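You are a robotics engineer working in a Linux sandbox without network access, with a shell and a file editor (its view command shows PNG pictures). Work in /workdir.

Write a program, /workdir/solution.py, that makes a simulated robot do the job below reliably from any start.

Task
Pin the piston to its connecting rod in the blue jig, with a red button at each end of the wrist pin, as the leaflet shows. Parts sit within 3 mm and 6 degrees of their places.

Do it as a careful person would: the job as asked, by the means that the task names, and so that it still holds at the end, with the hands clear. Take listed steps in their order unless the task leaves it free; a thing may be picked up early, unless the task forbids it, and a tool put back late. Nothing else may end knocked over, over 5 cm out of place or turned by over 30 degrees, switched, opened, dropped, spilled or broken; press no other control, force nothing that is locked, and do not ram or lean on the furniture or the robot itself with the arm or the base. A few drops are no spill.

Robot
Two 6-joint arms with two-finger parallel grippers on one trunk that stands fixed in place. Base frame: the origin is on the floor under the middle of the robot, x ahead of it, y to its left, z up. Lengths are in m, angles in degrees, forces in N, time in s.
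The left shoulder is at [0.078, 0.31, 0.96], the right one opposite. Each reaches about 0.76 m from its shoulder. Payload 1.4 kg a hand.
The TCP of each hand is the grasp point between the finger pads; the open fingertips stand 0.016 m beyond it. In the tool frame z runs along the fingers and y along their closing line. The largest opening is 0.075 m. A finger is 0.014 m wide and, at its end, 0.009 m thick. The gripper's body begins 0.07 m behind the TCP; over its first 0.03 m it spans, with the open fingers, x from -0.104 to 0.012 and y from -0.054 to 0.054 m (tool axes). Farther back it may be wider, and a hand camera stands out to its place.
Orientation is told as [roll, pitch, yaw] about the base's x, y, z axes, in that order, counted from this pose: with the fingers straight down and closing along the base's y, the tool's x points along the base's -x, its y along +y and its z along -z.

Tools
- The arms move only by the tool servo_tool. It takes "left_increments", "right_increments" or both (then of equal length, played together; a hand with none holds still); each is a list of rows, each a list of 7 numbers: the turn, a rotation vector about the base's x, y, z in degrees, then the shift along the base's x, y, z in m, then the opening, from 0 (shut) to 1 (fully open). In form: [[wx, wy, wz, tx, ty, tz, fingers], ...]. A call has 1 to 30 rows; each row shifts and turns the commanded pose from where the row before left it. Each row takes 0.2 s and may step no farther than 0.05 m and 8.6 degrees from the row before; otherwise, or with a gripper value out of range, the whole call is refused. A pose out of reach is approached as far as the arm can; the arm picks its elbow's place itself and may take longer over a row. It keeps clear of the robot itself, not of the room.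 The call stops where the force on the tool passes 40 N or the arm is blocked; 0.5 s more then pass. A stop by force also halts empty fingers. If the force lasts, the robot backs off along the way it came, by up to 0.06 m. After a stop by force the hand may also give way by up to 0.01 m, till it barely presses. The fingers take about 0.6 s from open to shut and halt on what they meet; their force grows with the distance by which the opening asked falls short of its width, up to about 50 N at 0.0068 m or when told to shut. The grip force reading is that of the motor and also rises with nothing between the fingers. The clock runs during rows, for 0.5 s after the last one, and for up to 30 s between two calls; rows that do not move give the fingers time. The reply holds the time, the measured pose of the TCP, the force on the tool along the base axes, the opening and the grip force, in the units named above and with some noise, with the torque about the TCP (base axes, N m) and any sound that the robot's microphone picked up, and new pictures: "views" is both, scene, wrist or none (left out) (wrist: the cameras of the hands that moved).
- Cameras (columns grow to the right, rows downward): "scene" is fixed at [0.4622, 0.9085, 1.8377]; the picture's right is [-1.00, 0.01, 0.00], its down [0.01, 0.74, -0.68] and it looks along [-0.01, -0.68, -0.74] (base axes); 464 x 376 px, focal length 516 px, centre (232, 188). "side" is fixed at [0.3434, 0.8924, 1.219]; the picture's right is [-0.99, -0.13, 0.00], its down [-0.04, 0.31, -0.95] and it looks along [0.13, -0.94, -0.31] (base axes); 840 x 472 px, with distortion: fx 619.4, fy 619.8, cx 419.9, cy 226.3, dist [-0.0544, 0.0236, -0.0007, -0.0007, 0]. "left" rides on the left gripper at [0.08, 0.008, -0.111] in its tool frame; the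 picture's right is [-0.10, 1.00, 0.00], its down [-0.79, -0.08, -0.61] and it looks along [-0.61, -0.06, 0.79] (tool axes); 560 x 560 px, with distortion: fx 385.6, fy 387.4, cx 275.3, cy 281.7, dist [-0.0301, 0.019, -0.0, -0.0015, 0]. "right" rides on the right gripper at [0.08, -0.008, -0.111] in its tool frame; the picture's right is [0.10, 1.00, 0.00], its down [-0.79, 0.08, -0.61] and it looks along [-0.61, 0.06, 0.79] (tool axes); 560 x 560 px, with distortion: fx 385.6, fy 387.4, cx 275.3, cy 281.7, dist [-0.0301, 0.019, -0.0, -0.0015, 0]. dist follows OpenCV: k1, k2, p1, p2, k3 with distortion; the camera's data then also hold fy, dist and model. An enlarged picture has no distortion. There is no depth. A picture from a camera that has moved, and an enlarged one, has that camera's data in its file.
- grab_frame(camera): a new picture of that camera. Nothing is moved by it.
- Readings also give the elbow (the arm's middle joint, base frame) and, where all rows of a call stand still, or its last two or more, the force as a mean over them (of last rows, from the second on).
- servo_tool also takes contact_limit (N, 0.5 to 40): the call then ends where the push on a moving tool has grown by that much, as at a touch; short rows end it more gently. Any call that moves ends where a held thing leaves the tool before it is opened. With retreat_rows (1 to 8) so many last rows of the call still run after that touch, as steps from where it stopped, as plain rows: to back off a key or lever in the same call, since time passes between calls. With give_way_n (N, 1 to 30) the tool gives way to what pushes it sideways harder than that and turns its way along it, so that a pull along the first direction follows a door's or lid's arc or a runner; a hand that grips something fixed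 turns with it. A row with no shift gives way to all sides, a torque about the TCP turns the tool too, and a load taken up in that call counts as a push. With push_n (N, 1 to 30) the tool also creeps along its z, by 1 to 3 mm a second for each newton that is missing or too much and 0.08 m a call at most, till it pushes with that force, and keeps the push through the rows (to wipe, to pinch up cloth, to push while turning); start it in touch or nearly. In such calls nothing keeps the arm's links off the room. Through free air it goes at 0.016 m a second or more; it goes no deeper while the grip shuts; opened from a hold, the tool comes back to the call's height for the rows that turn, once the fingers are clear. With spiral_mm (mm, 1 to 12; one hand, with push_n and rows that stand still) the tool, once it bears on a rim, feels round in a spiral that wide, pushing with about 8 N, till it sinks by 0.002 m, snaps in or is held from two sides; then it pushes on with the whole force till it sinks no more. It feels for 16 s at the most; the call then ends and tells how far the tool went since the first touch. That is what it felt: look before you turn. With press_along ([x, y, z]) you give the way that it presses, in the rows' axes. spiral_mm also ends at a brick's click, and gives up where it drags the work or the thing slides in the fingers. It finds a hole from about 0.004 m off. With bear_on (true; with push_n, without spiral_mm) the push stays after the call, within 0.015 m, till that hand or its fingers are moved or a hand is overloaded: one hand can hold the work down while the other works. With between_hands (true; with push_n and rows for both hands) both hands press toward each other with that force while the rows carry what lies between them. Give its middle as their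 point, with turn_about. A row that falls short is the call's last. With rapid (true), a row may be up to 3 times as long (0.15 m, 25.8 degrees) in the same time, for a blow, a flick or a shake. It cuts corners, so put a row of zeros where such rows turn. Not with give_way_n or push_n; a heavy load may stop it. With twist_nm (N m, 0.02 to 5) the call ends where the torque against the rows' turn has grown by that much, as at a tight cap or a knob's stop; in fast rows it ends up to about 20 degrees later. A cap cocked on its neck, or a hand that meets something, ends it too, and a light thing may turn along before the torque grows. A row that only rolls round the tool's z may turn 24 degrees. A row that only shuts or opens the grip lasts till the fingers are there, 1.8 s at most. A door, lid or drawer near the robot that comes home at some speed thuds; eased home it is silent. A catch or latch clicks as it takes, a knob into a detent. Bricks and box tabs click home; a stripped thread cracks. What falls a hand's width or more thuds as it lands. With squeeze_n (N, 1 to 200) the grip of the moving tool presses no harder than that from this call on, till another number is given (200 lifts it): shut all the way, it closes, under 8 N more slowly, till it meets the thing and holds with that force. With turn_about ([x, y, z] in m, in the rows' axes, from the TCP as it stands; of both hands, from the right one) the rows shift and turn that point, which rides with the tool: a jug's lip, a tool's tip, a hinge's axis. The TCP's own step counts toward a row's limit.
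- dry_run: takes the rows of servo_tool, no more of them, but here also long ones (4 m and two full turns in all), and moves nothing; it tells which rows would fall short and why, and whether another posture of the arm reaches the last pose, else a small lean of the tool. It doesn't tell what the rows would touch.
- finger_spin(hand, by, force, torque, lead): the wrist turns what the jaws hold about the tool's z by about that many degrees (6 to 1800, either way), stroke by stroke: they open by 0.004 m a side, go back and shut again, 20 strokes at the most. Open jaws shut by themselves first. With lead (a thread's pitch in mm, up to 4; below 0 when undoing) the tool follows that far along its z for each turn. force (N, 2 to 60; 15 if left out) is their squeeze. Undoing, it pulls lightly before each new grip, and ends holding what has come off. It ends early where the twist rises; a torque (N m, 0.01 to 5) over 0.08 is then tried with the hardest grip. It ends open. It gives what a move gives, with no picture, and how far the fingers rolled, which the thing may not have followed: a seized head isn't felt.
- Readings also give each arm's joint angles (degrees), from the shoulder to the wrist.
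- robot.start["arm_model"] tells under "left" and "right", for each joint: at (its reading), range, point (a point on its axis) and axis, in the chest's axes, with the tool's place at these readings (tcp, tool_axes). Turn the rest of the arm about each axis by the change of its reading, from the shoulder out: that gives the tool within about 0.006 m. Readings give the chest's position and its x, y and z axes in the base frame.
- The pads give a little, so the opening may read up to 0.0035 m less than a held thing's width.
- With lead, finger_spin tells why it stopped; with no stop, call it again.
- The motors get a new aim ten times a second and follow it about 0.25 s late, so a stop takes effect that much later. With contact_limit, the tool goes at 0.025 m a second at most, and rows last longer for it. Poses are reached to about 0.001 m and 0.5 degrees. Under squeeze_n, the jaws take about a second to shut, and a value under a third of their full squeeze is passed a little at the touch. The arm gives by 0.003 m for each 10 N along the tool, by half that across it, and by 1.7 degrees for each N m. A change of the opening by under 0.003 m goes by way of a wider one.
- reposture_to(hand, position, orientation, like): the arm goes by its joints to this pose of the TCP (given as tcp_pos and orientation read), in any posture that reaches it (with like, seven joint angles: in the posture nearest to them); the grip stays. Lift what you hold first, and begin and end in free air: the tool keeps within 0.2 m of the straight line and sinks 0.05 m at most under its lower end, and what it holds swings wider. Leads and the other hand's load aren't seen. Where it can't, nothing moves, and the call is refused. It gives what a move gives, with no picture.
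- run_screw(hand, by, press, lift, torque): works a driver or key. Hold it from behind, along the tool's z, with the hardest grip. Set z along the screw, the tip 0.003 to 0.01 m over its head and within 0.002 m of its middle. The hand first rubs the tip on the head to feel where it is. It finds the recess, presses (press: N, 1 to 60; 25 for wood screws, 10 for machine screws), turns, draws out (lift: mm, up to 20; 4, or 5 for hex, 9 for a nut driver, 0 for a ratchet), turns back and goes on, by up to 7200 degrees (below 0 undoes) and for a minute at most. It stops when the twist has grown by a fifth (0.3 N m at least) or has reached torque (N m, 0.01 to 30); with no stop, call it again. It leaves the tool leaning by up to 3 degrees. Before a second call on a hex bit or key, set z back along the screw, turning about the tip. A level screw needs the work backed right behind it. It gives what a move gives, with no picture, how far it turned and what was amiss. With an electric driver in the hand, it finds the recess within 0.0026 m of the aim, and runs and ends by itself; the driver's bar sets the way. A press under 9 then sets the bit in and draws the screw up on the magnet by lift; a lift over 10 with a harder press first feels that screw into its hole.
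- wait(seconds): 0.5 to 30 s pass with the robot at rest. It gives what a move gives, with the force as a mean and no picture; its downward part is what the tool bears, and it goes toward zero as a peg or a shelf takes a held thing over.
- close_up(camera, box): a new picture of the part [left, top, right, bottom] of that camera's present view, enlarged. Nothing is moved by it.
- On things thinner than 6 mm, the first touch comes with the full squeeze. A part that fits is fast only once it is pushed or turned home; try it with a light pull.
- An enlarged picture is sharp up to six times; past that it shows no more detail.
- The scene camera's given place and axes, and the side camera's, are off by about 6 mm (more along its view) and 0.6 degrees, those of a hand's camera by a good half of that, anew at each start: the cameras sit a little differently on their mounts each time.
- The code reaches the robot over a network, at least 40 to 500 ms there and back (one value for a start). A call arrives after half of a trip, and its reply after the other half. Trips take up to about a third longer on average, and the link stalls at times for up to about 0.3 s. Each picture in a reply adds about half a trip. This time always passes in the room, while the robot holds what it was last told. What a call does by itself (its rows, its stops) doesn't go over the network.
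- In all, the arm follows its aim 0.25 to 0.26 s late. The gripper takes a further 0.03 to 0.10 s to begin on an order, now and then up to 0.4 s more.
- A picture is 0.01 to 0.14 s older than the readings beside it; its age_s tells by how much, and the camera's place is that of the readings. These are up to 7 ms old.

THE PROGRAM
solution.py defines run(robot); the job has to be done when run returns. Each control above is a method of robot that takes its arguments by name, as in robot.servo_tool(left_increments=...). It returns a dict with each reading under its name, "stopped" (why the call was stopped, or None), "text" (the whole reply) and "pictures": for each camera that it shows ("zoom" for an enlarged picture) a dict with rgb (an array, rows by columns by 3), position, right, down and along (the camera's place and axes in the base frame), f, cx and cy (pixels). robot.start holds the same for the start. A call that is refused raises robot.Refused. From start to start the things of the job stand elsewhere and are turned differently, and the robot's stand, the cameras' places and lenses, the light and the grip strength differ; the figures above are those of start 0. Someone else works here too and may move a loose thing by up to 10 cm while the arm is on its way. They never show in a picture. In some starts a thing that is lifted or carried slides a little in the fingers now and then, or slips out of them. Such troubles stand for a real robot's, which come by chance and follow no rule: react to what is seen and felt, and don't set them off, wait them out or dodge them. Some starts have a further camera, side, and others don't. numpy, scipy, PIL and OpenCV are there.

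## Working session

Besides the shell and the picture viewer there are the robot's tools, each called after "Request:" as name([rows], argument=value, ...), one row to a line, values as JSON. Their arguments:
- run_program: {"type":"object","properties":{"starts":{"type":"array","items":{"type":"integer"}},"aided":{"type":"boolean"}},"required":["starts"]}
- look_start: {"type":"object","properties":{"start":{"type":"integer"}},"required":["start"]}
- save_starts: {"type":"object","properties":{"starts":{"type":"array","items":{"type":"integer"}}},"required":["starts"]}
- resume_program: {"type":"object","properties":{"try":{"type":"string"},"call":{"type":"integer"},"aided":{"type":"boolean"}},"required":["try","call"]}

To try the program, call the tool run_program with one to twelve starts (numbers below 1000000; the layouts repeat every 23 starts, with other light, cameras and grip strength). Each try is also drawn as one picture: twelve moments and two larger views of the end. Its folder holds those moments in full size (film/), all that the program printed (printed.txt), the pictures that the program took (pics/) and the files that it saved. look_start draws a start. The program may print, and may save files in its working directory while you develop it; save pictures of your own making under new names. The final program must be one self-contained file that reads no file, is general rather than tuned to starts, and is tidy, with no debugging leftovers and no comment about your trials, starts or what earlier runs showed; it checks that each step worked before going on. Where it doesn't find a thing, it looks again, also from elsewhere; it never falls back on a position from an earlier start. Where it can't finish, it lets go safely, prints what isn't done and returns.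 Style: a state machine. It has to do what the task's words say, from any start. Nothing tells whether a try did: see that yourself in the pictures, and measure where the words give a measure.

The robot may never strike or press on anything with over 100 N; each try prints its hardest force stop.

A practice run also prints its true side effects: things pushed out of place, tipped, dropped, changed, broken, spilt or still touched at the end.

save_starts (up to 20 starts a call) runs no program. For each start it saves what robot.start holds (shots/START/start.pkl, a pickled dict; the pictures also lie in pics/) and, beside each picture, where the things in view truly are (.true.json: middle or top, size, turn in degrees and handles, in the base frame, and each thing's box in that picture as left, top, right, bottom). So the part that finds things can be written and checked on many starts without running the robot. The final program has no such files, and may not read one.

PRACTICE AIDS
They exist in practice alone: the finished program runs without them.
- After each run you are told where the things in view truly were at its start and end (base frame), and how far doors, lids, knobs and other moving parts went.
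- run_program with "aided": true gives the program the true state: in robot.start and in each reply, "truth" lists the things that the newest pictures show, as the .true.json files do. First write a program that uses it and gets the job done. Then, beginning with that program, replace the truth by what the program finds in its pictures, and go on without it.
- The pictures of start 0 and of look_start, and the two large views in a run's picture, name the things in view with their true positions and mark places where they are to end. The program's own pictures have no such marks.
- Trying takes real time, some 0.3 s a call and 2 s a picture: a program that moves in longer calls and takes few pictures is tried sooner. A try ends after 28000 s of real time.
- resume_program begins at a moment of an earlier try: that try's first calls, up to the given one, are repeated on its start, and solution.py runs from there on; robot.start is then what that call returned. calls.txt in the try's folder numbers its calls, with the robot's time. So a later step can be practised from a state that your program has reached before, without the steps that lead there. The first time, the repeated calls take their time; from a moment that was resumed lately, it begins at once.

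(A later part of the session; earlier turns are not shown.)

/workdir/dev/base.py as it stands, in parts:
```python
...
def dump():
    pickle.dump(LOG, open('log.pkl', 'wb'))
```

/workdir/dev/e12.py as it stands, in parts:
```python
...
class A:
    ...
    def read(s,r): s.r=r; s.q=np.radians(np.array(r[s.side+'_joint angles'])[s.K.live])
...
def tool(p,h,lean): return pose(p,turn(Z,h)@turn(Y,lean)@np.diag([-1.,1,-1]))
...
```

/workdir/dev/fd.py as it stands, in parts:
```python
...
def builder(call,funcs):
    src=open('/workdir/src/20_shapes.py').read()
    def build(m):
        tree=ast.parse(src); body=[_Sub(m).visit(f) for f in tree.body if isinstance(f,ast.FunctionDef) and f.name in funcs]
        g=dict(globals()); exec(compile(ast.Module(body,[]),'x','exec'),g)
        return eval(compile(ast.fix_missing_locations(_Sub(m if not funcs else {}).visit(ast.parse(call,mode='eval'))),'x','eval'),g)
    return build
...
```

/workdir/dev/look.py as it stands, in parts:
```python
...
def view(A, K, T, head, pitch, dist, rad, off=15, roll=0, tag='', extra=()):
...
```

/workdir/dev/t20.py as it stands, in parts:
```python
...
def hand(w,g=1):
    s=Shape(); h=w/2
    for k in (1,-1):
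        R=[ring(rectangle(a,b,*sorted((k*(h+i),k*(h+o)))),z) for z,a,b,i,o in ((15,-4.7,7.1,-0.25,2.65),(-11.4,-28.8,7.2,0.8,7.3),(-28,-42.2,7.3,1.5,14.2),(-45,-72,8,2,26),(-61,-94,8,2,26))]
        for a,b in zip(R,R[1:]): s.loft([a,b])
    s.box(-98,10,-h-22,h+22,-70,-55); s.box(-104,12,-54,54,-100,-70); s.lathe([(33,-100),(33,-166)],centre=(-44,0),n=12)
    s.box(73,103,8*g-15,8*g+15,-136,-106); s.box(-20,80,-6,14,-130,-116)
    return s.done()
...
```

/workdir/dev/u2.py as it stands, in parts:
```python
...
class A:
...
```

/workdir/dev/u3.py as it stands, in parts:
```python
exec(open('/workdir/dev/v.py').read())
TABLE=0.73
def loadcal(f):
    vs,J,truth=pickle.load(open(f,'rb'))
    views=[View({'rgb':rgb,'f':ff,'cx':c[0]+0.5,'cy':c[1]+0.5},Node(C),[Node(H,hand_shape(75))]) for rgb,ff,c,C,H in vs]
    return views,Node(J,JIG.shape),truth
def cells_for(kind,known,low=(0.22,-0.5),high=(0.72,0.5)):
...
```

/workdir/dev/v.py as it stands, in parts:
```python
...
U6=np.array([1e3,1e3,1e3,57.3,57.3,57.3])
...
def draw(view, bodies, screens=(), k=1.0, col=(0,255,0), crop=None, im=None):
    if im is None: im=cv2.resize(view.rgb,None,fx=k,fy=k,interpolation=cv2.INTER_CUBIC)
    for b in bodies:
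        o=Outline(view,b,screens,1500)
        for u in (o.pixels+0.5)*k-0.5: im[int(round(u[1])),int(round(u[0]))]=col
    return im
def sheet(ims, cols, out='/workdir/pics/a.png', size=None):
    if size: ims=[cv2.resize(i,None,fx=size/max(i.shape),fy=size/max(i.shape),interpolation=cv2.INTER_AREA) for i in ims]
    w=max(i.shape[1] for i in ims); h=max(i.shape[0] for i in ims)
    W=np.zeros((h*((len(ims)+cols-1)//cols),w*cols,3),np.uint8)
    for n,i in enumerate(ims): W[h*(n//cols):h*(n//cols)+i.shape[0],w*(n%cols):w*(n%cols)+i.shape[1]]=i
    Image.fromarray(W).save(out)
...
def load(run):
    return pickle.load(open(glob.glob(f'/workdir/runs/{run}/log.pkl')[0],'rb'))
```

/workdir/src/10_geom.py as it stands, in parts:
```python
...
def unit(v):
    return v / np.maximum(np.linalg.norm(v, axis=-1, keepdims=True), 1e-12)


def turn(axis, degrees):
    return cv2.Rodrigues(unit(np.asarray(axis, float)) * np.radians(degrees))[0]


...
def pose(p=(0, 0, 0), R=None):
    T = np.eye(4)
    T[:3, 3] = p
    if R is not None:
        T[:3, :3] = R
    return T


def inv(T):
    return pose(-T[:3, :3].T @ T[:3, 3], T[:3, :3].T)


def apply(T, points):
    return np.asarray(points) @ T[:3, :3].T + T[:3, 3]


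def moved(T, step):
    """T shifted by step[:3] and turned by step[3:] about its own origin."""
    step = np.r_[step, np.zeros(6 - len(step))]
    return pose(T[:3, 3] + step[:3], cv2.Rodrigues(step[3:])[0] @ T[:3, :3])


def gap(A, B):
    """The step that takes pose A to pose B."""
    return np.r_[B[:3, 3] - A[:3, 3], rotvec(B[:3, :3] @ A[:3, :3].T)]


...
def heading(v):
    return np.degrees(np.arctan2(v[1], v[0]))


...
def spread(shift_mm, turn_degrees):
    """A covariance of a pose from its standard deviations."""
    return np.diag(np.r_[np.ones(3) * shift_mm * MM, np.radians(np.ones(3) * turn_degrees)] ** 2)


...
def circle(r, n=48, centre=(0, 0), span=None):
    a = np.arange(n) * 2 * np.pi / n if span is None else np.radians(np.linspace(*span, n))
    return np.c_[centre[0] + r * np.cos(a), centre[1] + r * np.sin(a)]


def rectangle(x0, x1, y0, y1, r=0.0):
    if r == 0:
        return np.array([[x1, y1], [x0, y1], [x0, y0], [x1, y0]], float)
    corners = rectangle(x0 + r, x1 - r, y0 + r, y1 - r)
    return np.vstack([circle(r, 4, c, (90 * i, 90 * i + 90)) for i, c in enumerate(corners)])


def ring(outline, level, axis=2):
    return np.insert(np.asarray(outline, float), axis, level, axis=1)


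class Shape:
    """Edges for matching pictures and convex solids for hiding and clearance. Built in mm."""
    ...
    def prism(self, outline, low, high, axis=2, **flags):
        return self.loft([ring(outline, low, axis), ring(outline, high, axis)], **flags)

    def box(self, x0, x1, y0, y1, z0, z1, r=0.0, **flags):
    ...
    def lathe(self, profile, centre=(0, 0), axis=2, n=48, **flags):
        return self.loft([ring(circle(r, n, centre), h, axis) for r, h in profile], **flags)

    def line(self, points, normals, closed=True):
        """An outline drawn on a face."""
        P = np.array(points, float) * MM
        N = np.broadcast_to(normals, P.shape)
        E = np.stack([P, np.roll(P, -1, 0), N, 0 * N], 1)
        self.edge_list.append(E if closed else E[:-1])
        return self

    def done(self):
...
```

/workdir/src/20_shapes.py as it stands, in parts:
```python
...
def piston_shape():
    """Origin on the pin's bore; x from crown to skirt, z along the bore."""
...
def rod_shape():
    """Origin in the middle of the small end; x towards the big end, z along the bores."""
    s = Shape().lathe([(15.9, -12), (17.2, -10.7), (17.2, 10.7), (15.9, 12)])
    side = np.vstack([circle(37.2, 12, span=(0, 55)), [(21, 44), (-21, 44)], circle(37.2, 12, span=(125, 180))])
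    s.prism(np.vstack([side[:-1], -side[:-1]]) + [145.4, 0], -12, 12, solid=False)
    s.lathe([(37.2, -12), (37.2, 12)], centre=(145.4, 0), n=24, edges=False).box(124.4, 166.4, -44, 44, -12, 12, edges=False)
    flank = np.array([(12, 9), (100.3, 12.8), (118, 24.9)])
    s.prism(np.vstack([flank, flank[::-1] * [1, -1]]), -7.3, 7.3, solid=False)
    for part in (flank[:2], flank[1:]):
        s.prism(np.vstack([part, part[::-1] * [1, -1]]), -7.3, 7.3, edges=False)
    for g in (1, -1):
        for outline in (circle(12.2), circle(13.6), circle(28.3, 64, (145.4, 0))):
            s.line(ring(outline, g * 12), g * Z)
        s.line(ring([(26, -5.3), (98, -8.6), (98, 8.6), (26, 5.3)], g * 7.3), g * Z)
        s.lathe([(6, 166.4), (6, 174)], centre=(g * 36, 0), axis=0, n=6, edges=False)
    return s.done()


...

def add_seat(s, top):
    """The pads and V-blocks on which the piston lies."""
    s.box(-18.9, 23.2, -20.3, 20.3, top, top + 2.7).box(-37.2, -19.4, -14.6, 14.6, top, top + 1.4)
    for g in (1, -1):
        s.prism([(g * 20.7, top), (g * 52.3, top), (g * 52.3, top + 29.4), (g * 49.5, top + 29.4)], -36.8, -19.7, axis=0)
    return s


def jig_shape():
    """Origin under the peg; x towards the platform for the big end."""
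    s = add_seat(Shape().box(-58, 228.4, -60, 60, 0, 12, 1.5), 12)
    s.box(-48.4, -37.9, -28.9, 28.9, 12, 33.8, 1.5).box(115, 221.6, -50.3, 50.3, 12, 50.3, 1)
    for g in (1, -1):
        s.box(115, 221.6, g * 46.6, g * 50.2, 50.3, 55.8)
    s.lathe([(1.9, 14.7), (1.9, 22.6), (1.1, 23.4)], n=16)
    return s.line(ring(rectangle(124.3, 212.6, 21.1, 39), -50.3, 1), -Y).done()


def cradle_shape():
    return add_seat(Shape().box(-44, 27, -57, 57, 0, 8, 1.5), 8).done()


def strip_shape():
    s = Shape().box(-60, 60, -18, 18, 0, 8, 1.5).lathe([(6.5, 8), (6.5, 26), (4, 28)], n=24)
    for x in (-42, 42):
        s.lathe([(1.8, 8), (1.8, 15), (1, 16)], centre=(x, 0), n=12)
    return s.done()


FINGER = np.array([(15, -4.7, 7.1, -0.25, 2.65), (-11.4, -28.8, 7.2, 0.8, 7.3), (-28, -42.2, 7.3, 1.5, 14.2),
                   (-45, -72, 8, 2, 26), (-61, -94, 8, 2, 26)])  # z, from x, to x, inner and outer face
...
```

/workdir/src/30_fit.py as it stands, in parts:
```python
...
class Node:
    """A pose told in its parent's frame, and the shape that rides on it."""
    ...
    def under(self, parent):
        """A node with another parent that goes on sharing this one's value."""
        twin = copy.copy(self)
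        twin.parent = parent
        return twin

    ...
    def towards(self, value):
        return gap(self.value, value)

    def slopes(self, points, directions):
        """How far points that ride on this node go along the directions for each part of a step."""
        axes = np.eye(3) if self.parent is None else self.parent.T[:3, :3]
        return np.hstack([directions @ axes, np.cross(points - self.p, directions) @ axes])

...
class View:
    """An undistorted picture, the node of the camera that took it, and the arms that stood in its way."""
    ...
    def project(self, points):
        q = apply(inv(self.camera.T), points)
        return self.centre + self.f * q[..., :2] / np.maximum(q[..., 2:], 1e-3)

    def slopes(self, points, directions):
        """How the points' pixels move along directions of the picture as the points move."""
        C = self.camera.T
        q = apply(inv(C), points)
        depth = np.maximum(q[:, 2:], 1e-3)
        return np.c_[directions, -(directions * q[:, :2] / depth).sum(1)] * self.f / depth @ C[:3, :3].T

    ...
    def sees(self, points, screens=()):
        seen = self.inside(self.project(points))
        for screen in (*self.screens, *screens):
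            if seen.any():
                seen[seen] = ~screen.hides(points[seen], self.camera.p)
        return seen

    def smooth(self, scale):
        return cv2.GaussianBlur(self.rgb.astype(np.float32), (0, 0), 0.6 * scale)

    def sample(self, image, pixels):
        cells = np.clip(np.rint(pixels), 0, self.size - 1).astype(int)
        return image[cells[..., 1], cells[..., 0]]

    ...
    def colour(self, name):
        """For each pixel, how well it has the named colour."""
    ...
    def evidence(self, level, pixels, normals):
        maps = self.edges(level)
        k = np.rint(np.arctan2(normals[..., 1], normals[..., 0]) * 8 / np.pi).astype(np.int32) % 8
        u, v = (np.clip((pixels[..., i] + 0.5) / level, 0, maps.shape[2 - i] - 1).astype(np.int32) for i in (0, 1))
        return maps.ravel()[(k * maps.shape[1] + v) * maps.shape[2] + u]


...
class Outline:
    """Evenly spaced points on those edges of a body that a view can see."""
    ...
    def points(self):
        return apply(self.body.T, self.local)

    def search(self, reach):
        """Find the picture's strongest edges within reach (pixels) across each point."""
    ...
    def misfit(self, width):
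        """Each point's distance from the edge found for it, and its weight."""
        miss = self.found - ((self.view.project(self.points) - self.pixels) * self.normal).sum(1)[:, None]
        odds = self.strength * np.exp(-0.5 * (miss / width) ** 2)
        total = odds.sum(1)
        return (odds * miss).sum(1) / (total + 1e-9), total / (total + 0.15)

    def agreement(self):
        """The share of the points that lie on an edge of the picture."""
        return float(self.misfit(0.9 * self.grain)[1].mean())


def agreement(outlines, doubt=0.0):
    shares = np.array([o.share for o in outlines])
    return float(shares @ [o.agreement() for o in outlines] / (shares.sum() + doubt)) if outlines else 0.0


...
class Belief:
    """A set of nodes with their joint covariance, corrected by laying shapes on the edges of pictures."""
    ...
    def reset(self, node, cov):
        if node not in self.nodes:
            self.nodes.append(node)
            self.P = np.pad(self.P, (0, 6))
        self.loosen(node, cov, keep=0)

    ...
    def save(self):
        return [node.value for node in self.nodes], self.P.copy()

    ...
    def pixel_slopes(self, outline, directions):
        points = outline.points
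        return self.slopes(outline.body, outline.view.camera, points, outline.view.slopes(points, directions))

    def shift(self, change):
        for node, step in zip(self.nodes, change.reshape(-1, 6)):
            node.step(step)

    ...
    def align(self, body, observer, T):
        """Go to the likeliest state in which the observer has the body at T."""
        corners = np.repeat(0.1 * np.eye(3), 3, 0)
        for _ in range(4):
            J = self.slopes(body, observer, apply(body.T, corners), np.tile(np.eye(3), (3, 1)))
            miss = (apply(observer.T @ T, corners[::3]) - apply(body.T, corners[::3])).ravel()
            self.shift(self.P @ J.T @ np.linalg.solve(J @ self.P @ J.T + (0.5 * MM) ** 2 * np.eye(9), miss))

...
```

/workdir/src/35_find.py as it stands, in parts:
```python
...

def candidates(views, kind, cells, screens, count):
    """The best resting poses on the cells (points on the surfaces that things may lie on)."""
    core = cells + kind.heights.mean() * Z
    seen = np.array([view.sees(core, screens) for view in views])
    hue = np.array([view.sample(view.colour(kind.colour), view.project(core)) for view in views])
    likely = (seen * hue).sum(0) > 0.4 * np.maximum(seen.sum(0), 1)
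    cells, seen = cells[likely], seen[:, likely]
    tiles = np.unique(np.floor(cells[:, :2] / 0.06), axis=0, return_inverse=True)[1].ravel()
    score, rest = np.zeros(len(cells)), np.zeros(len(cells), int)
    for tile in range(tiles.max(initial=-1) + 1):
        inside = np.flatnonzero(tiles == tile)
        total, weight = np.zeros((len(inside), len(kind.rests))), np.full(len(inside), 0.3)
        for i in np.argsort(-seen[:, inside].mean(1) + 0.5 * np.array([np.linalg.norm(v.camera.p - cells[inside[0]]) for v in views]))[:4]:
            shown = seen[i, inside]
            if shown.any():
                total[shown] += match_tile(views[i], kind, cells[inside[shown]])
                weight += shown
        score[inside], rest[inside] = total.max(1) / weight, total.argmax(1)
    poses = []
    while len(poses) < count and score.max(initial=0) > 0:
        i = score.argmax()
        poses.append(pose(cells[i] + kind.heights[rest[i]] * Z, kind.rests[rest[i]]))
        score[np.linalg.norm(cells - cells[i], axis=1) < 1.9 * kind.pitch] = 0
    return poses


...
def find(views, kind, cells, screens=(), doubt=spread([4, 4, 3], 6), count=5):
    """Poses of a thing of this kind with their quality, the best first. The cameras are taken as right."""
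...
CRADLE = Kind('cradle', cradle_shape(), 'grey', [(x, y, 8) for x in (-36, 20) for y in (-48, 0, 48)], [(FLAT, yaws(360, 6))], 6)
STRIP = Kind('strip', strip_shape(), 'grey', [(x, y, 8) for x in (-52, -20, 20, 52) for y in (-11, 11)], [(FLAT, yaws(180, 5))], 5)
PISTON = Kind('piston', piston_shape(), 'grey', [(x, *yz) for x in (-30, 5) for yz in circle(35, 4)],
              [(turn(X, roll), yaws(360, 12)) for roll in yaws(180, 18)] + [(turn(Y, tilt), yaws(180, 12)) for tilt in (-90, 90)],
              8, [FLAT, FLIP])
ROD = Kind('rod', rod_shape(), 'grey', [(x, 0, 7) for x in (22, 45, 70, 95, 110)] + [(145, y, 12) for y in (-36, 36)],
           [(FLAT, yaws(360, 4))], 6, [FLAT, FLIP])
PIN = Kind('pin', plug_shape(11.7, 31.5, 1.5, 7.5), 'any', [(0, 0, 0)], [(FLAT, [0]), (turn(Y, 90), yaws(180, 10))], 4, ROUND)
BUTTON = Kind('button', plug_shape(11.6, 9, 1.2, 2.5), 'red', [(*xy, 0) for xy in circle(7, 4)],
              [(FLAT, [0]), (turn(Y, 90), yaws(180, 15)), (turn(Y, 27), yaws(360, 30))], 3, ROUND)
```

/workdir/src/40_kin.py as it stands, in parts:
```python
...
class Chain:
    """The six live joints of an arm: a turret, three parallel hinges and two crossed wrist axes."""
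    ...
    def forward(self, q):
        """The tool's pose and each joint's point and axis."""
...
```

View /workdir/pics/a.png

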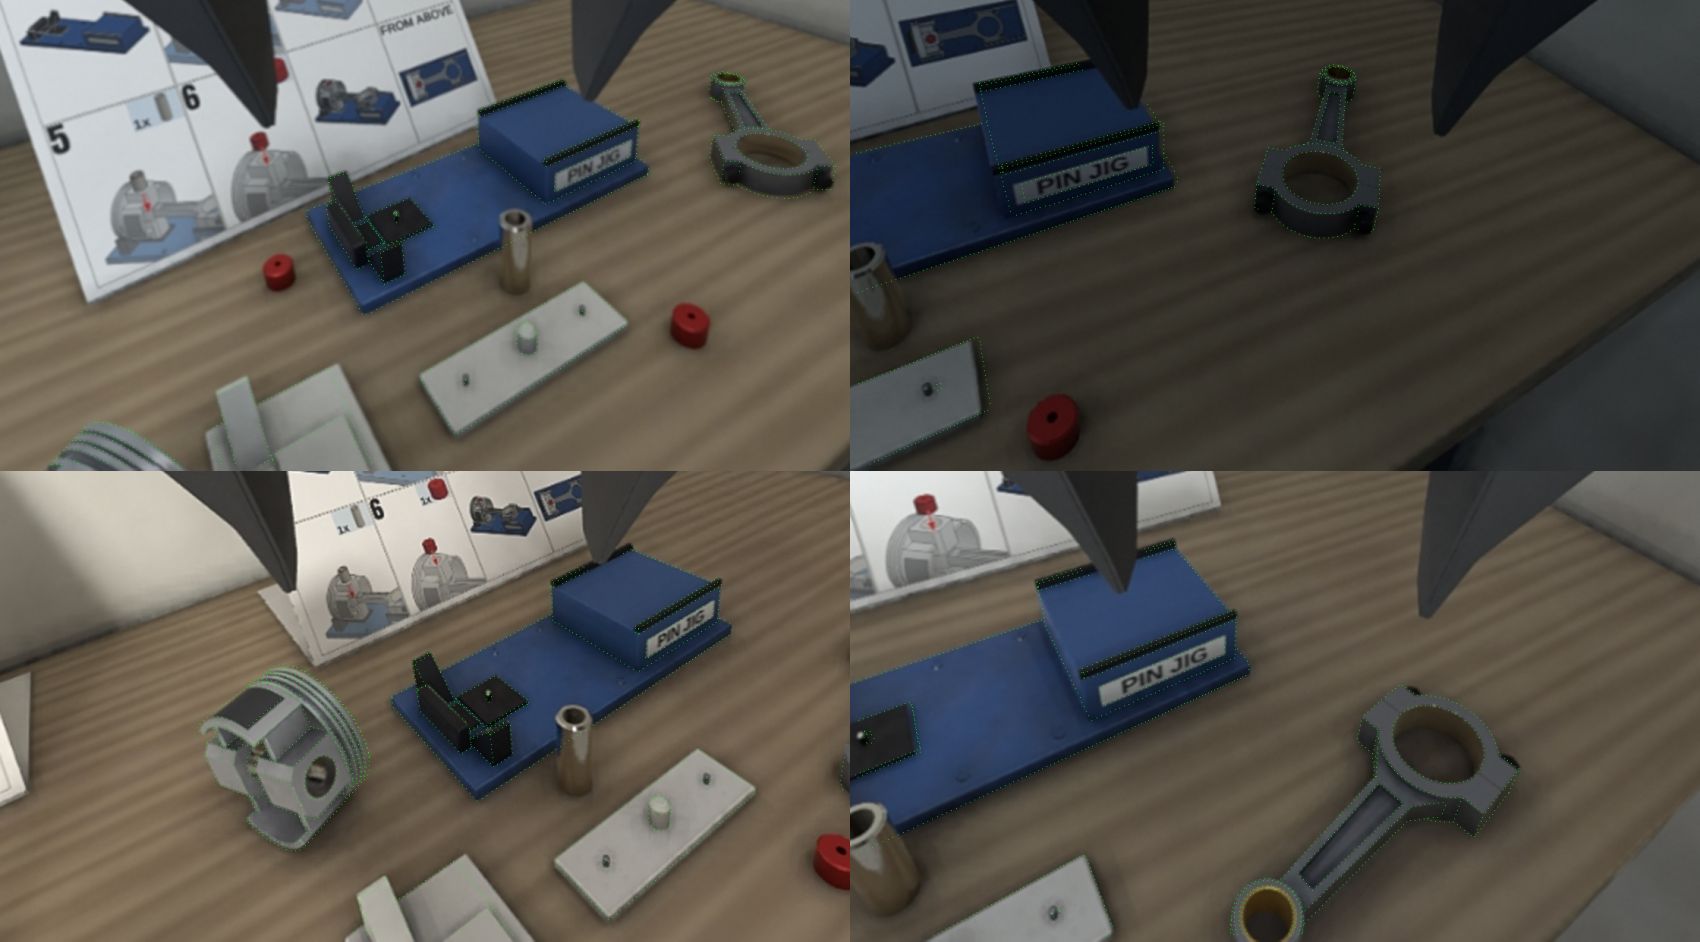

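```bash
cd /workdir && python3 - <<'EOF'
p='/workdir/src/20_shapes.py'; s=open(p).read()
s=s.replace("Shape().box(-44, 27, -57, 57, 0, 8, 1.5), 8)","Shape().box(-49.2, 33.2, -56.8, 56.8, 0, 8, 1.5), 8)")
s=s.replace("box(-60, 60, -18, 18, 0, 8, 1.5).lathe([(6.5, 8), (6.5, 26), (4, 28)], n=24)","box(-66.6, 66.6, -20.7, 20.7, 0, 8, 1.5).lathe([(6.3, 8), (6.3, 22), (4.1, 24)], n=24)").replace("(-42, 42)","(-45.6, 45.6)")
open(p,'w').write(s)
EOF
cat > dev/u5.py <<'EOF'
exec(open('/workdir/dev/u2.py').read().split("def calib")[0]); exec(open('/workdir/dev/fd.py').read())
def setup(n):
    f=glob.glob(f'/workdir/runs/01[45]_start{n}/log.pkl')[0]; st,shots,LL,RL=pickle.load(open(f,'rb')); shots=shots[-8:]
    B=Belief(); arms={s:A(st,s,B) for s in ('left','right')}; views=[]
    for cam,qL,qR,rL,rR,rep in shots:
        a=arms[cam]; a.joints.q=qL if cam=='left' else qR; hand=Node(pose(),a.hand.shape,a.joints.under(a.base)); B.reset(hand,spread(2,0.3))
        v=View(rep['pictures'][cam],a.camera.under(hand),[hand]); views.append(v); B.fit([v],[hand]); v.q=a.joints.q; v.arm=a
    vs,J,truth=pickle.load(open(f'/workdir/dev/cal_{n}.pkl','rb')); big=pickle.load(open(f'/workdir/dev/big_{n}.pkl','rb'))
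    bodies={}; means,P=B.save(); start={}
    def add(name,shape,T,mean,cov):
        nonlocal means,P
        b=Node(T,shape); b.name=name; B.reset(b,cov); means=means+[mean]; P=np.pad(P,(0,6)); P[-6:,-6:]=cov; bodies[name]=b
    flat=spread([50,50,0.05],[0.01,0.01,10])
    for k,T in ((JIG,J),(CRADLE,J@pose([-0.1225,-0.147,0])),(STRIP,J@pose([0.02,-0.146,0]))):
        T=pose([*T[:2,3],TABLE],turn(Z,heading(T[:3,0]))); add(k.name,k.shape,T,T,flat)
    offs=[]
    for k,c in ((PISTON,-0.0085),(ROD,0.0835)):
        T=big[k.name]; t=[np.array(x['centre']) for x in truth if x['name'].endswith(k.name)][0]; e=t-apply(T,[c,0,0])
        if n in (94,103) and k is PISTON: continue
        add(k.name,k.shape,T,moved(T,e),spread([1.5,1.5,0.5],3 if k is PISTON else [0.1,0.1,3])); offs.append(e)
    for x in truth:
        k=BUTTON if x['name'].endswith('button') else PIN if x['name'].endswith('pin') else None
        if k and x['tilt']>85:
            T=pose(x['centre']); add(k.name+str(len(bodies)),k.shape,moved(T,-np.mean(offs,0)*[1,1,0]),T,spread(0.4,0.3))
    sv=B.P.copy()
    for v,c in zip(views,vs):
        hold=Node(pose()); B.align(hold,v.camera,inv(c[3]))
    B.P=P
    return dict(n=n,B=B,views=views,bodies=bodies,prior=(means,P),arms=arms)
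GROUPS=[(['jig'],'jig_shape()',['jig_shape','add_seat'],eval(os.environ.get('JL','[]'))),
 (['cradle'],'cradle_shape()',['cradle_shape','add_seat'],[49.2,33.2,56.8,8]),
 (['strip'],'strip_shape()',['strip_shape'],[66.6,20.7,8,6.3,22,24,45.6,15]),
 (['rod'],'rod_shape()',['rod_shape'],[17.2,37.2,44,7.3,28.3]),(['piston'],'piston_shape()',['piston_shape'],[])]
def scaled(S,k):
    S=copy.copy(S); S.a=S.a*k; S.b=S.b*k; S.planes=S.planes*[1,1,1,k]; S.corners=S.corners*k; return S
sets=[setup(n) for n in (92,93,94,95,96,97,98,99,100,101,102)]
D=[{c:float(c) for c in g[3]} for g in GROUPS]; K=[1.0]*len(GROUPS); builds=[builder(g[1],g[2]) for g in GROUPS]
idx=np.cumsum([0]+[len(g[3])+1 for g in GROUPS]); n=idx[-1]
for reach in (12,9,7,6,5,4,3,3,3):
    Ss=[scaled(b(d),k) for b,d,k in zip(builds,D,K)]; dS=[]
    for b,d,k,S in zip(builds,D,K,Ss):
        l=[scaled(b({**d,c:d[c]+0.01}),k) for c in d]; dS.append([((s.a-S.a)/0.01,(s.b-S.b)/0.01) for s in l]+[(S.a*0.01,S.b*0.01)])
    H=np.eye(n)/9; g=np.zeros(n); ag={}
    for i in (1,2): H[idx[i+1]-1,idx[i+1]-1]=1e6
    for s in sets:
        B=s['B']; bs=list(s['bodies'].values()); m=len(B.P)
        for gi,G in enumerate(GROUPS):
            if G[0][0] in s['bodies']: s['bodies'][G[0][0]].shape=Ss[gi]
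        outs=B.fit(s['views'],bs,bs,reaches=(reach,),prior=s['prior'])
        A_=np.zeros((m+n,)*2); b=np.zeros(m+n); A_[:m,:m]=np.linalg.inv(s['prior'][1]); b[:m]=A_[:m,:m]@np.concatenate([x.towards(y) for x,y in zip(B.nodes,s['prior'][0])])
        for o in outs:
            miss,wt=o.misfit(max(0.9,reach*0.3)*o.grain); wt=wt/o.grain**2/max(1,len(o)/60); J=B.pixel_slopes(o,o.normal); sl=o.view.slopes(o.points,o.normal)@o.body.T[:3,:3]; Jd=np.zeros((len(o),n))
            for gi,G in enumerate(GROUPS):
                if G[0][0]==o.body.name: Jd[:,idx[gi]:idx[gi+1]]=np.stack([((da[o.edge]*(1-o.part[:,None])+db[o.edge]*o.part[:,None])*sl).sum(1) for da,db in dS[gi]],1)
            J=np.hstack([J,Jd]); A_+=J.T@(J*wt[:,None]); b+=J.T@(wt*miss); ag.setdefault(o.body.name[:3],[]).append(o.agreement())
        Kk=np.linalg.solve(A_[:m,:m],np.c_[A_[:m,m:],b[:m]]); H+=A_[m:,m:]-A_[m:,:m]@Kk[:,:-1]; g+=b[m:]-A_[m:,:m]@Kk[:,-1]; s['K']=Kk
        for v in s['views']: v.smooth.cache_clear()
    stp=np.linalg.solve(H,g)
    for s in sets: s['B'].shift(s['K'][:,-1]-s['K'][:,:-1]@stp)
    for gi in range(len(GROUPS)):
        for c,d in zip(D[gi],stp[idx[gi]:]): D[gi][c]+=d
        K[gi]*=1+0.01*stp[idx[gi+1]-1]
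    print(reach,np.round(K,4),{k:round(float(np.mean(v)),2) for k,v in ag.items()},flush=True)
for G,d in zip(GROUPS,D): print(G[0],' '.join(f'{k}>{v:.2f}' for k,v in d.items()))
sl=np.array([[gap(pose(),v.screens[0].value)*U6 for v in s['views']] for s in sets]); print('slack mean by view\n',sl.mean(0).round(2),'\nsd',sl.std(0).mean(0).round(2))
for side in ('left','right'):
    a=[s['arms'][side] for s in sets]; print(side,'joints',np.degrees([x.joints.value for x in a]).mean(0),np.degrees([x.joints.value for x in a]).std(0),'\n base',np.mean([gap(pose(),x.base.value)*U6 for x in a],0),np.std([gap(pose(),x.base.value)*U6 for x in a],0))
print([((apply(inv(s['bodies']['jig'].T),s['bodies'][k].p)*1e3).round(1)[:2]).tolist() for s in sets[:6] for k in ('cradle','strip')])
pickle.dump([(s['n'],v.arm.side,v.q,v.screens[0].T,v.arm.K) and (s['n'],v.arm.side,v.q,v.screens[0].T) for s in sets for v in s['views']],open('/workdir/dev/hands.pkl','wb'))
for s in sets:
    vs,J,truth=pickle.load(open(f'/workdir/dev/cal_{s["n"]}.pkl','rb'))
    pickle.dump(([(v.rgb,v.f,v.centre,v.camera.T,v.screens[0].T) for v in s['views']],s['bodies']['jig'].T,truth),open(f'/workdir/dev/true_{s["n"]}.pkl','wb'))
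EOF
export OMP_NUM_THREADS=1; time python3 dev/u5.py
```

```text
12 [0.998 1.    1.    0.989 0.984] {'jig': 0.61, 'cra': 0.53, 'str': 0.61, 'pis': 0.45, 'rod': 0.55, 'pin': 0.14, 'but': 0.44}
9 [1.004 1.    1.    0.99  0.982] {'jig': 0.66, 'cra': 0.58, 'str': 0.71, 'pis': 0.49, 'rod': 0.61, 'pin': 0.13, 'but': 0.48}
7 [1.012 1.    1.    0.995 0.984] {'jig': 0.68, 'cra': 0.6, 'str': 0.73, 'pis': 0.5, 'rod': 0.62, 'pin': 0.14, 'but': 0.48}
6 [1.013 1.    1.    0.993 0.983] {'jig': 0.77, 'cra': 0.69, 'str': 0.76, 'pis': 0.66, 'rod': 0.72, 'pin': 0.16, 'but': 0.56}
5 [1.016 1.    1.    0.994 0.985] {'jig': 0.77, 'cra': 0.7, 'str': 0.77, 'pis': 0.67, 'rod': 0.73, 'pin': 0.19, 'but': 0.56}
4 [1.018 1.    1.    0.995 0.987] {'jig': 0.77, 'cra': 0.7, 'str': 0.77, 'pis': 0.68, 'rod': 0.74, 'pin': 0.19, 'but': 0.57}
3 [1.021 1.    1.    0.998 0.989] {'jig': 0.77, 'cra': 0.7, 'str': 0.76, 'pis': 0.68, 'rod': 0.74, 'pin': 0.2, 'but': 0.57}
3 [1.022 1.    1.    0.999 0.989] {'jig': 0.77, 'cra': 0.7, 'str': 0.76, 'pis': 0.68, 'rod': 0.74, 'pin': 0.17, 'but': 0.57}
3 [1.022 1.    1.    0.999 0.99 ] {'jig': 0.77, 'cra': 0.7, 'str': 0.76, 'pis': 0.68, 'rod': 0.74, 'pin': 0.18, 'but': 0.57}
['jig'] 
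['cradle'] 49.2>49.18 33.2>34.41 56.8>57.25 8>6.25
['strip'] 66.6>68.65 20.7>20.86 8>6.97 6.3>6.54 22>20.68 24>22.33 45.6>47.81 15>5.73
['rod'] 17.2>17.20 37.2>36.93 44>43.89 7.3>7.31 28.3>27.96
['piston'] 
slack mean by view
 [[ 0.34  0.85 -0.48 -0.1   0.09 -0.16]
 [-1.9  -0.78  2.16 -0.2  -0.21  0.13]
 [-1.21  0.7   0.66 -0.23 -0.33 -0.  ]
 [-0.13 -0.33 -0.44  0.24 -0.14  0.05]
 [ 0.87 -0.87  0.49 -0.02  0.06 -0.01]
 [-1.05  1.17  1.06  0.11  0.02  0.03]
 [-0.64  0.   -0.74  0.2   0.07  0.02]
 [-0.74  0.24  0.22 -0.06 -0.26 -0.03]] 
sd [0.92 0.72 1.24 0.12 0.17 0.09]
left joints [ 0.067 -0.57   1.547 -1.075  0.636 -1.014] [0.539 0.36  0.444 1.465 1.309 1.638] 
 base [ 0.137 -0.935 -1.25   0.047 -0.113 -0.011] [1.802 0.594 0.725 0.065 0.164 0.063]
right joints [-0.177 -1.048  1.667 -0.686  0.351  0.701] [0.57  0.485 0.52  1.532 1.021 2.128] 
 base [-0.101  0.756 -0.923 -0.084 -0.013 -0.   ] [2.021 0.755 0.705 0.07  0.174 0.064]
[[-125.7, -148.8], [18.9, -148.7], [-125.0, -148.1], [19.4, -148.1], [-125.4, -148.7], [20.1, -148.4], [-125.0, -148.6], [19.6, -148.6], [-125.5, -148.8], [19.8, -148.4], [-124.7, -148.4], [19.9, -148.5]]
real	1m38.515s
user	1m25.872s
sys	0m5.859s
```

```bash
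cd /workdir && cat > dev/u6.py <<'EOF'
exec(open('/workdir/dev/u3.py').read().split("if __name__")[0])
ims=[]
for n in (93,95,96):
    views,jig,truth=loadcal(f'/workdir/dev/true_{n}.pkl')
    for x in truth:
        k=PIN if x['name'].endswith('pin') else None
        if k:
            b=Node(pose(x['centre']),k.shape); print(x)
            for v in [v for v in views if v.sees(b.p[None])[0]][:6]:
                u=(v.project(b.p)*3).astype(int); im=np.pad(draw(v,[b],k=3),((140,140),(140,140),(0,0))); ims.append(im[u[1]:u[1]+280,u[0]:u[0]+280][::-1,::-1])
sheet(ims,6)
EOF
python3 dev/u6.py
```

```text
{'name': 'steel wrist pin', 'centre': [0.517, 0.075, 0.761], 'size': [0.023, 0.023, 0.063], 'yaw': 77.0, 'tilt': 0, 'foot_top_z': [0.73, 0.793]}
{'name': 'steel wrist pin', 'centre': [0.472, 0.071, 0.761], 'size': [0.023, 0.023, 0.063], 'yaw': -62.0, 'tilt': 0, 'foot_top_z': [0.73, 0.793]}
{'name': 'steel wrist pin', 'centre': [0.402, 0.111, 0.761], 'size': [0.023, 0.023, 0.063], 'yaw': -101.0, 'tilt': 0, 'foot_top_z': [0.73, 0.793]}
```

View /workdir/pics/a.png

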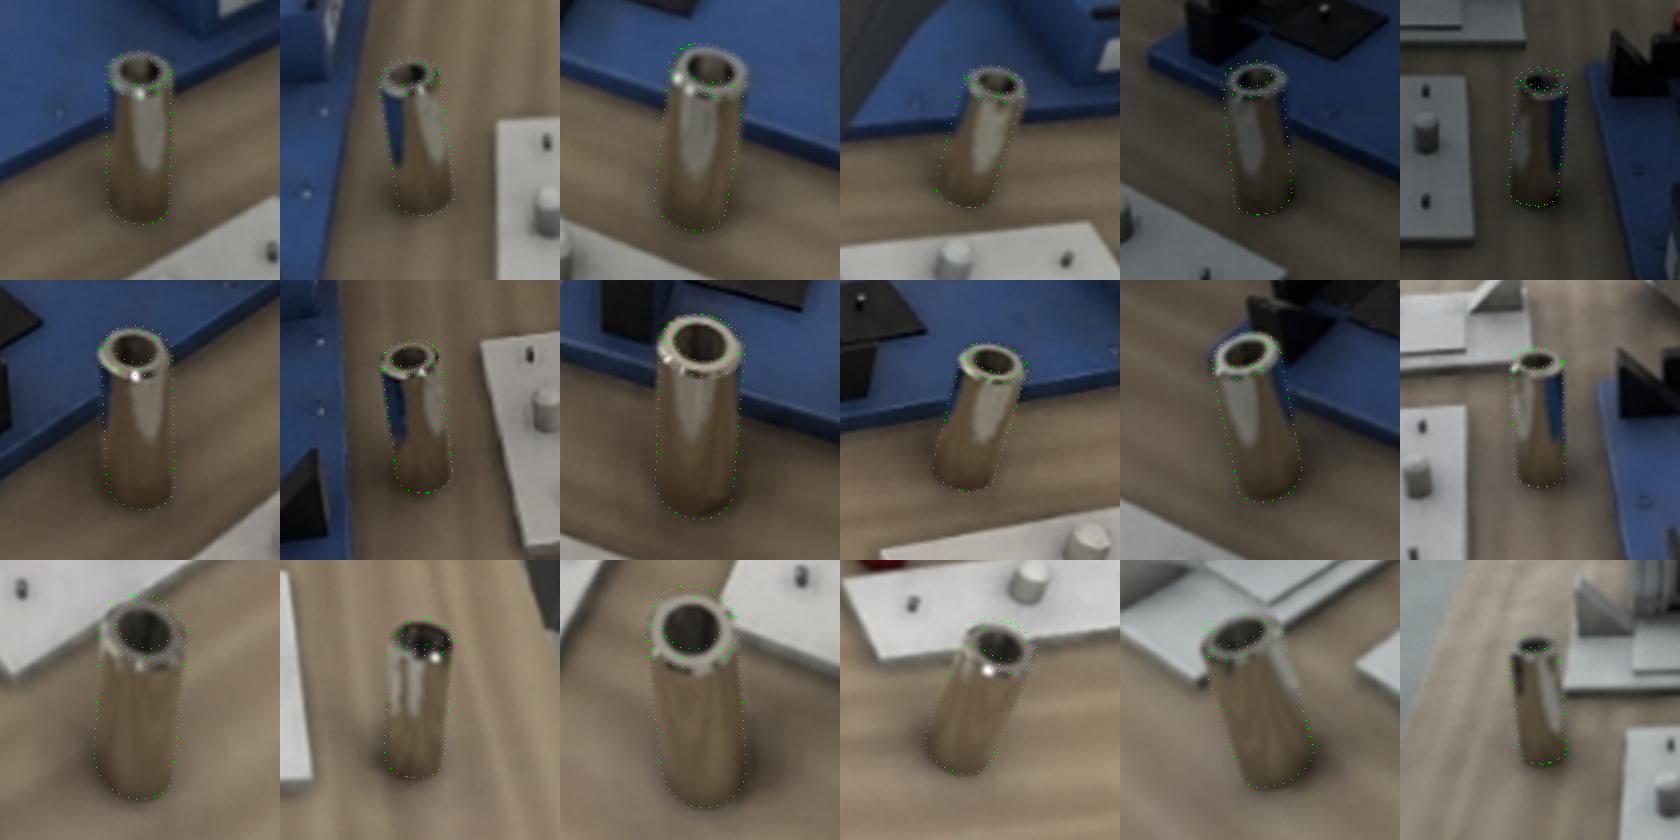

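```bash
cd /workdir && python3 - <<'EOF'
p='/workdir/src/20_shapes.py'; s=open(p).read()
a=s.index('def add_seat'); b=s.index('FINGER =')
s=s[:a]+'''def add_seat(s, top):
    """The pads and V-blocks on which the piston lies."""
    s.box(-19.3, 23.6, -20.7, 20.7, top, top + 2.8).box(-38, -19.8, -14.9, 14.9, top, top + 1.5)
    for g in (1, -1):
        s.prism([(g * 21.2, top), (g * 53.4, top), (g * 53.4, top + 30.1), (g * 50.6, top + 30.1)], -37.6, -20.1, axis=0)
    return s


def jig_shape():
    """Origin under the peg; x towards the platform for the big end."""
    s = add_seat(Shape().box(-59.3, 233.4, -61.3, 61.3, 0, 12.2, 1.5), 12.2)
    s.box(-49.5, -38.7, -29.5, 29.5, 12.2, 34.5, 1.5).box(117.6, 226.5, -51.4, 51.4, 12.2, 51.4, 1)
    for g in (1, -1):
        s.box(117.6, 226.5, g * 47.6, g * 51.3, 51.4, 57)
    s.lathe([(1.95, 15), (1.95, 23.1), (1.15, 23.9)], n=16)
    return s.line(ring(rectangle(127, 217.3, 21.5, 39.8), -51.4, 1), -Y).done()


def cradle_shape():
    return add_seat(Shape().box(-49.2, 34.4, -57.2, 57.2, 0, 7.6, 1.5), 7.6).done()


def strip_shape():
    s = Shape().box(-68.6, 68.6, -20.9, 20.9, 0, 7.6, 1.5).lathe([(6.5, 7.6), (6.5, 21), (4.2, 22.7)], n=24)
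    for x in (-47.8, 47.8):
        s.lathe([(1.9, 7.6), (1.9, 15), (1, 16)], centre=(x, 0), n=12)
    return s.done()


'''+s[b:]
s=s.replace("circle(28.3, 64","circle(28.1, 64").replace("37.2, 12","37, 12").replace("(37.2, -12)","(37, -12)")
open(p,'w').write(s)
EOF
cat > dev/u7.py <<'EOF'
exec(open('/workdir/dev/v.py').read())
data=pickle.load(open('/workdir/dev/hands.pkl','rb')); Ks={}
for n in {d[0] for d in data}:
    st=pickle.load(open(glob.glob(f'/workdir/runs/01[45]_start{n}/log.pkl')[0],'rb'))[0]
    for s in ('left','right'): Ks[n,s]=Chain(st,s)
keys=list(Ks); K=Ks[keys[0]]; print(K.points,K.axes,K.tool,sep='\n')
print('spread of models mm',np.std([np.r_[k.points.ravel(),k.tool[:3,3]] for (n,s),k in Ks.items() if s=='left'],0)*1e3)
def run(feat,base=True):
    A=[];b=[]; W=np.array([1e3,1e3,1e3,300,300,300])
    for n,s,q,T in data:
        K=Ks[n,s]; H,p,a=K.forward(q); J=np.vstack([np.cross(a,H[:3,3]-p).T,a.T]); i=keys.index((n,s)); M=np.zeros((6,18*len(keys)))
        M[:,18*i:18*i+6]=J*np.radians([0.6,1,1.5,2,1.5,2]); M[:3,18*i+6:18*i+9]=np.eye(3)*0.002*base
        M[:3,18*i+9:18*i+12]=H[:3,:3]*0.001; M[3:,18*i+12:18*i+15]=H[:3,:3]*0.007
        F=feat(H,p,a,J); A.append(np.hstack([M,F])*W[:,None])
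        Hh=K.forward(q+np.radians([0,-0.8,1.6,-0.9,0,0]))[0]; b.append((gap(Hh,T)+gap(H,Hh))*W)
    A=np.vstack(A); b=np.concatenate(b); x=np.linalg.solve(A.T@A+np.eye(A.shape[1])*0.5,A.T@b); r=(b-A@x).reshape(-1,6)/W*U6
    print('rms',r.std(0).round(2),'coef',x[18*len(keys):].round(2)); return x[:18*len(keys)].reshape(-1,18)
run(lambda H,p,a,J:np.zeros((6,0)))
def sag(H,p,a,J):
    cols=[]
    for j in range(1,5):
        for c in ([p[2],p[4]] if j==1 else [p[4]] if j==2 else [apply(H,[-0.04,0,-0.1])]):
            cols.append(J[:,j]*np.cross(c-p[j],-Z)@a[j][:,None][:,0] if 0 else J[:,j]*(np.cross(c-p[j],-Z)@a[j])*np.radians(10))
    return np.array(cols).T
x=run(sag); print((x[:,:6]*[0.6,1,1.5,2,1.5,2]).mean(0),(x[:,:6]*[0.6,1,1.5,2,1.5,2]).std(0))
def links(H,p,a,J): return np.hstack([sag(H,p,a,J),np.array([np.r_[unit(p[i+1]-p[i]),0,0,0]*0.003 for i in (1,2,3)]+[np.r_[H[:3,i]*0.003,0,0,0] for i in range(3)]+[np.r_[0,0,0.003,0,0,0]]).T])
run(links)
EOF
python3 dev/u7.py
```

```text
[[0.061 0.3   0.919]
 [0.081 0.3   0.96 ]
 [0.081 0.3   1.224]
 [0.021 0.3   1.469]
 [0.021 0.3   1.543]
 [0.021 0.3   1.543]]
[[ 0.  0. -1.]
 [-0.  1.  0.]
 [-0.  1.  0.]
 [-0.  1. -0.]
 [-1.  0.  0.]
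 [ 0.  1. -0.]]
[[ 1.     0.    -0.     0.065]
 [-0.     0.    -1.     0.134]
 [-0.     1.     0.     1.543]
 [ 0.     0.     0.     1.   ]]
spread of models mm [0.81  0.548 0.533 0.803 0.548 0.533 0.814 0.548 0.528 0.808 0.548 0.539 0.815 0.548 0.54  0.815 0.548 0.54  0.821 0.54  0.549]
rms [0.7  1.04 1.68 0.16 0.23 0.13] coef []
rms [0.78 0.89 1.62 0.16 0.21 0.13] coef [ 0.39 -0.24  0.75  0.12 -0.61]
[ 0.038 -0.455 -0.185 -0.932  0.51  -0.089] [0.494 0.587 0.654 1.476 1.188 2.041]
rms [0.65 0.81 1.62 0.17 0.2  0.13] coef [ 0.3  -0.2   0.33  0.63  0.19 -0.88 -0.36 -0.54 -0.05  0.13  0.78 -0.5 ]
```

```bash
cd /workdir && python3 - <<'EOF'
p='/workdir/src/35_find.py'; s=open(p).read()
s=s.replace('''    hue = np.array([view.sample(view.colour(kind.colour), view.project(core)) for view in views])
    likely = (seen * hue).sum(0) > 0.4 * np.maximum(seen.sum(0), 1)
''','''    tones = np.array([view.sample(view.colour(kind.colour), view.project(core)) for view in views])
    likely = (seen * tones).sum(0) > 0.4 * np.maximum(seen.sum(0), 1)
    if kind.colour == 'red':
        halos = np.array([halo(view, kind, core[likely]) for view in views])
        likely[likely] = (seen[:, likely] * halos).sum(0) < 0.25 * seen[:, likely].sum(0)
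''')
s=s.replace('''def candidates(''','''def halo(view, kind, centres):
    """How much of its own colour would surround a thing at each of these places."""
    around = ring(circle(1.3 * kind.shape.radius, 12), 0) @ view.camera.T[:3, :3].T
    return view.sample(view.colour(kind.colour), view.project(centres[:, None] + around)).mean(1)


def candidates(''')
open(p,'w').write(s)
EOF
cat > dev/u8.py <<'EOF'
exec(open('/workdir/dev/u3.py').read().split("if __name__")[0])
for f in sorted(glob.glob('/workdir/dev/true_*.pkl'))[int(sys.argv[1])::2]:
    n=int(f.split('_')[-1][:-4]); views,jig,truth=loadcal(f); known=[jig]; jig.levels=(12.2,15,51.4); line=f'{n}'
    for kind in (PISTON,CRADLE,STRIP,ROD,BUTTON,BUTTON,PIN):
        r=find(views,kind,cells_for(kind,known),known,count=6)
        if not r: line+=f' | {kind.name} none'; continue
        ts=[np.array(x['centre']) for x in truth if x['name'].endswith(kind.name)] or [apply(jig.T,[-0.125,-0.1485,0] if kind is CRADLE else [0.0197,-0.1485,0])]
        good=[];bad=[]
        for q,T in r:
            c=apply(T,[{PISTON:-0.0085,ROD:0.0835}.get(kind,0),0,0]); e=min(np.linalg.norm(c-x) for x in ts)*1e3; b=Node(T,kind.shape)
            os_=[o for o in (Outline(v,b,known) for v in views) if len(o)>8]; w=np.array([o.share for o in os_])
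            ev=w@[o.view.evidence(2,o.pixels,o.normal).mean() for o in os_]/(w.sum()+0.3) if os_ else 0
            for o in os_: o.search(3)
            (good if e<4 else bad).append((q,ev,agreement(os_,0.3),e,T))
        line+=f' | {kind.name[:3]} '+' / '.join('%.2f %.2f %.2f (%.0f)'%x[0][:4] if x else '-' for x in (good,[b for b in bad if b[3]>12]))
        b=Node((good or bad)[0][4],kind.shape); known.append(b)
        if kind in (CRADLE,STRIP): b.levels=(7.6,)
    print(line,flush=True)
EOF
export OMP_NUM_THREADS=1; (python3 dev/u8.py 0 > /tmp/o0 2>&1 & python3 dev/u8.py 1 > /tmp/o1 2>&1; wait); cat /tmp/o0 /tmp/o1
```

```text
100 | pis 0.63 0.38 0.60 (3) / 0.44 0.31 0.37 (364) | cra 0.71 0.67 0.68 (1) / 0.40 0.21 0.38 (258) | str 0.71 0.85 0.71 (1) / 0.51 0.33 0.48 (293) | rod 0.70 0.78 0.67 (2) / 0.41 0.22 0.39 (370) | but 0.77 1.01 0.74 (2) / - | but 0.74 0.81 0.73 (2) / 0.00 0.21 0.27 (16) | pin 0.71 0.66 0.69 (2) / 0.53 0.56 0.51 (379)
102 | pis 0.65 0.53 0.62 (2) / 0.39 0.36 0.38 (725) | cra 0.68 0.69 0.67 (1) / 0.42 0.35 0.40 (15) | str 0.74 0.84 0.73 (0) / 0.51 0.35 0.53 (329) | rod 0.71 0.65 0.67 (1) / 0.46 0.33 0.42 (21) | but 0.75 1.06 0.73 (4) / - | but 0.16 0.67 0.49 (4) / - | pin - / 0.56 0.64 0.51 (558)
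93 | pis - / 0.32 0.17 0.30 (269) | cra 0.69 0.68 0.68 (1) / 0.52 0.41 0.50 (59) | str 0.74 0.86 0.73 (0) / 0.45 0.50 0.46 (40) | rod 0.73 0.75 0.72 (2) / 0.30 0.31 0.27 (307) | but 0.76 0.89 0.74 (4) / - | but 0.72 1.06 0.74 (4) / - | pin 0.67 0.67 0.67 (1) / 0.61 0.32 0.50 (112)
95 | pis 0.56 0.34 0.56 (3) / 0.50 0.25 0.43 (29) | cra 0.70 0.68 0.68 (2) / 0.44 0.36 0.42 (15) | str 0.74 0.86 0.73 (0) / 0.42 0.49 0.43 (38) | rod 0.73 0.75 0.70 (3) / 0.28 0.26 0.39 (335) | but 0.76 0.93 0.73 (4) / - | but 0.57 0.68 0.54 (4) / - | pin 0.70 0.69 0.68 (2) / 0.59 0.51 0.55 (411)
97 | pis 0.61 0.48 0.59 (3) / 0.44 0.29 0.41 (617) | cra 0.68 0.68 0.68 (1) / 0.43 0.27 0.41 (338) | str 0.74 0.86 0.73 (0) / 0.42 0.48 0.44 (40) | rod 0.72 0.77 0.71 (2) / - | but 0.74 1.01 0.71 (3) / - | but 0.72 0.85 0.67 (3) / - | pin - / 0.62 0.57 0.58 (446)
99 | pis 0.62 0.39 0.60 (2) / 0.38 0.25 0.34 (542) | cra 0.71 0.69 0.69 (1) / 0.11 0.29 0.28 (800) | str 0.75 0.84 0.73 (1) / 0.45 0.47 0.44 (41) | rod 0.70 0.73 0.69 (2) / 0.16 0.24 0.26 (412) | but 0.77 1.01 0.77 (2) / - | but 0.77 0.88 0.75 (1) / - | pin 0.65 0.74 0.65 (3) / 0.49 0.46 0.43 (282)
101 | pis 0.53 0.34 0.52 (3) / 0.13 0.02 0.07 (683) | cra 0.69 0.66 0.66 (1) / 0.43 0.34 0.41 (61) | str 0.69 0.82 0.70 (0) / 0.42 0.49 0.44 (39) | rod 0.69 0.74 0.66 (3) / 0.29 0.18 0.29 (259) | but 0.68 0.90 0.61 (4) / - | but 0.57 0.66 0.53 (4) / 0.21 0.27 0.19 (12) | pin - / 0.64 0.52 0.60 (501)
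92 | pis - / 0.41 0.21 0.32 (322) | cra 0.62 0.49 0.55 (1) / 0.00 -0.01 0.00 (617) | str 0.58 0.52 0.57 (1) / 0.51 0.34 0.49 (345) | rod 0.73 0.67 0.69 (3) / - | but - / - | but 0.54 0.67 0.52 (3) / - | pin - / 0.61 0.64 0.58 (427)
94 | pis - / 0.18 0.20 0.17 (280) | cra 0.67 0.66 0.67 (1) / 0.40 0.35 0.42 (15) | str 0.72 0.83 0.72 (0) / 0.43 0.50 0.46 (38) | rod 0.69 0.70 0.66 (2) / 0.38 0.19 0.30 (276) | but 0.75 0.91 0.71 (3) / - | but 0.52 0.71 0.52 (4) / 0.00 0.26 0.32 (270) | pin 0.65 0.64 0.64 (4) / 0.60 0.57 0.59 (284)
96 | pis 0.60 0.37 0.57 (4) / 0.18 0.18 0.14 (336) | cra 0.68 0.57 0.66 (1) / 0.51 0.36 0.50 (57) | str 0.74 0.85 0.72 (1) / 0.44 0.48 0.45 (40) | rod 0.72 0.75 0.70 (3) / - | but 0.77 0.94 0.75 (2) / - | but 0.77 0.97 0.76 (3) / - | pin 0.65 0.74 0.64 (3) / 0.62 0.50 0.56 (407)
98 | pis 0.69 0.56 0.69 (2) / 0.42 0.26 0.37 (448) | cra 0.69 0.67 0.66 (2) / 0.41 0.32 0.39 (14) | str 0.74 0.85 0.72 (1) / 0.42 0.47 0.43 (39) | rod 0.70 0.74 0.67 (2) / 0.31 0.12 0.33 (716) | but 0.72 0.82 0.67 (1) / - | but - / - | pin 0.64 0.54 0.62 (1) / 0.51 0.36 0.45 (100)
```

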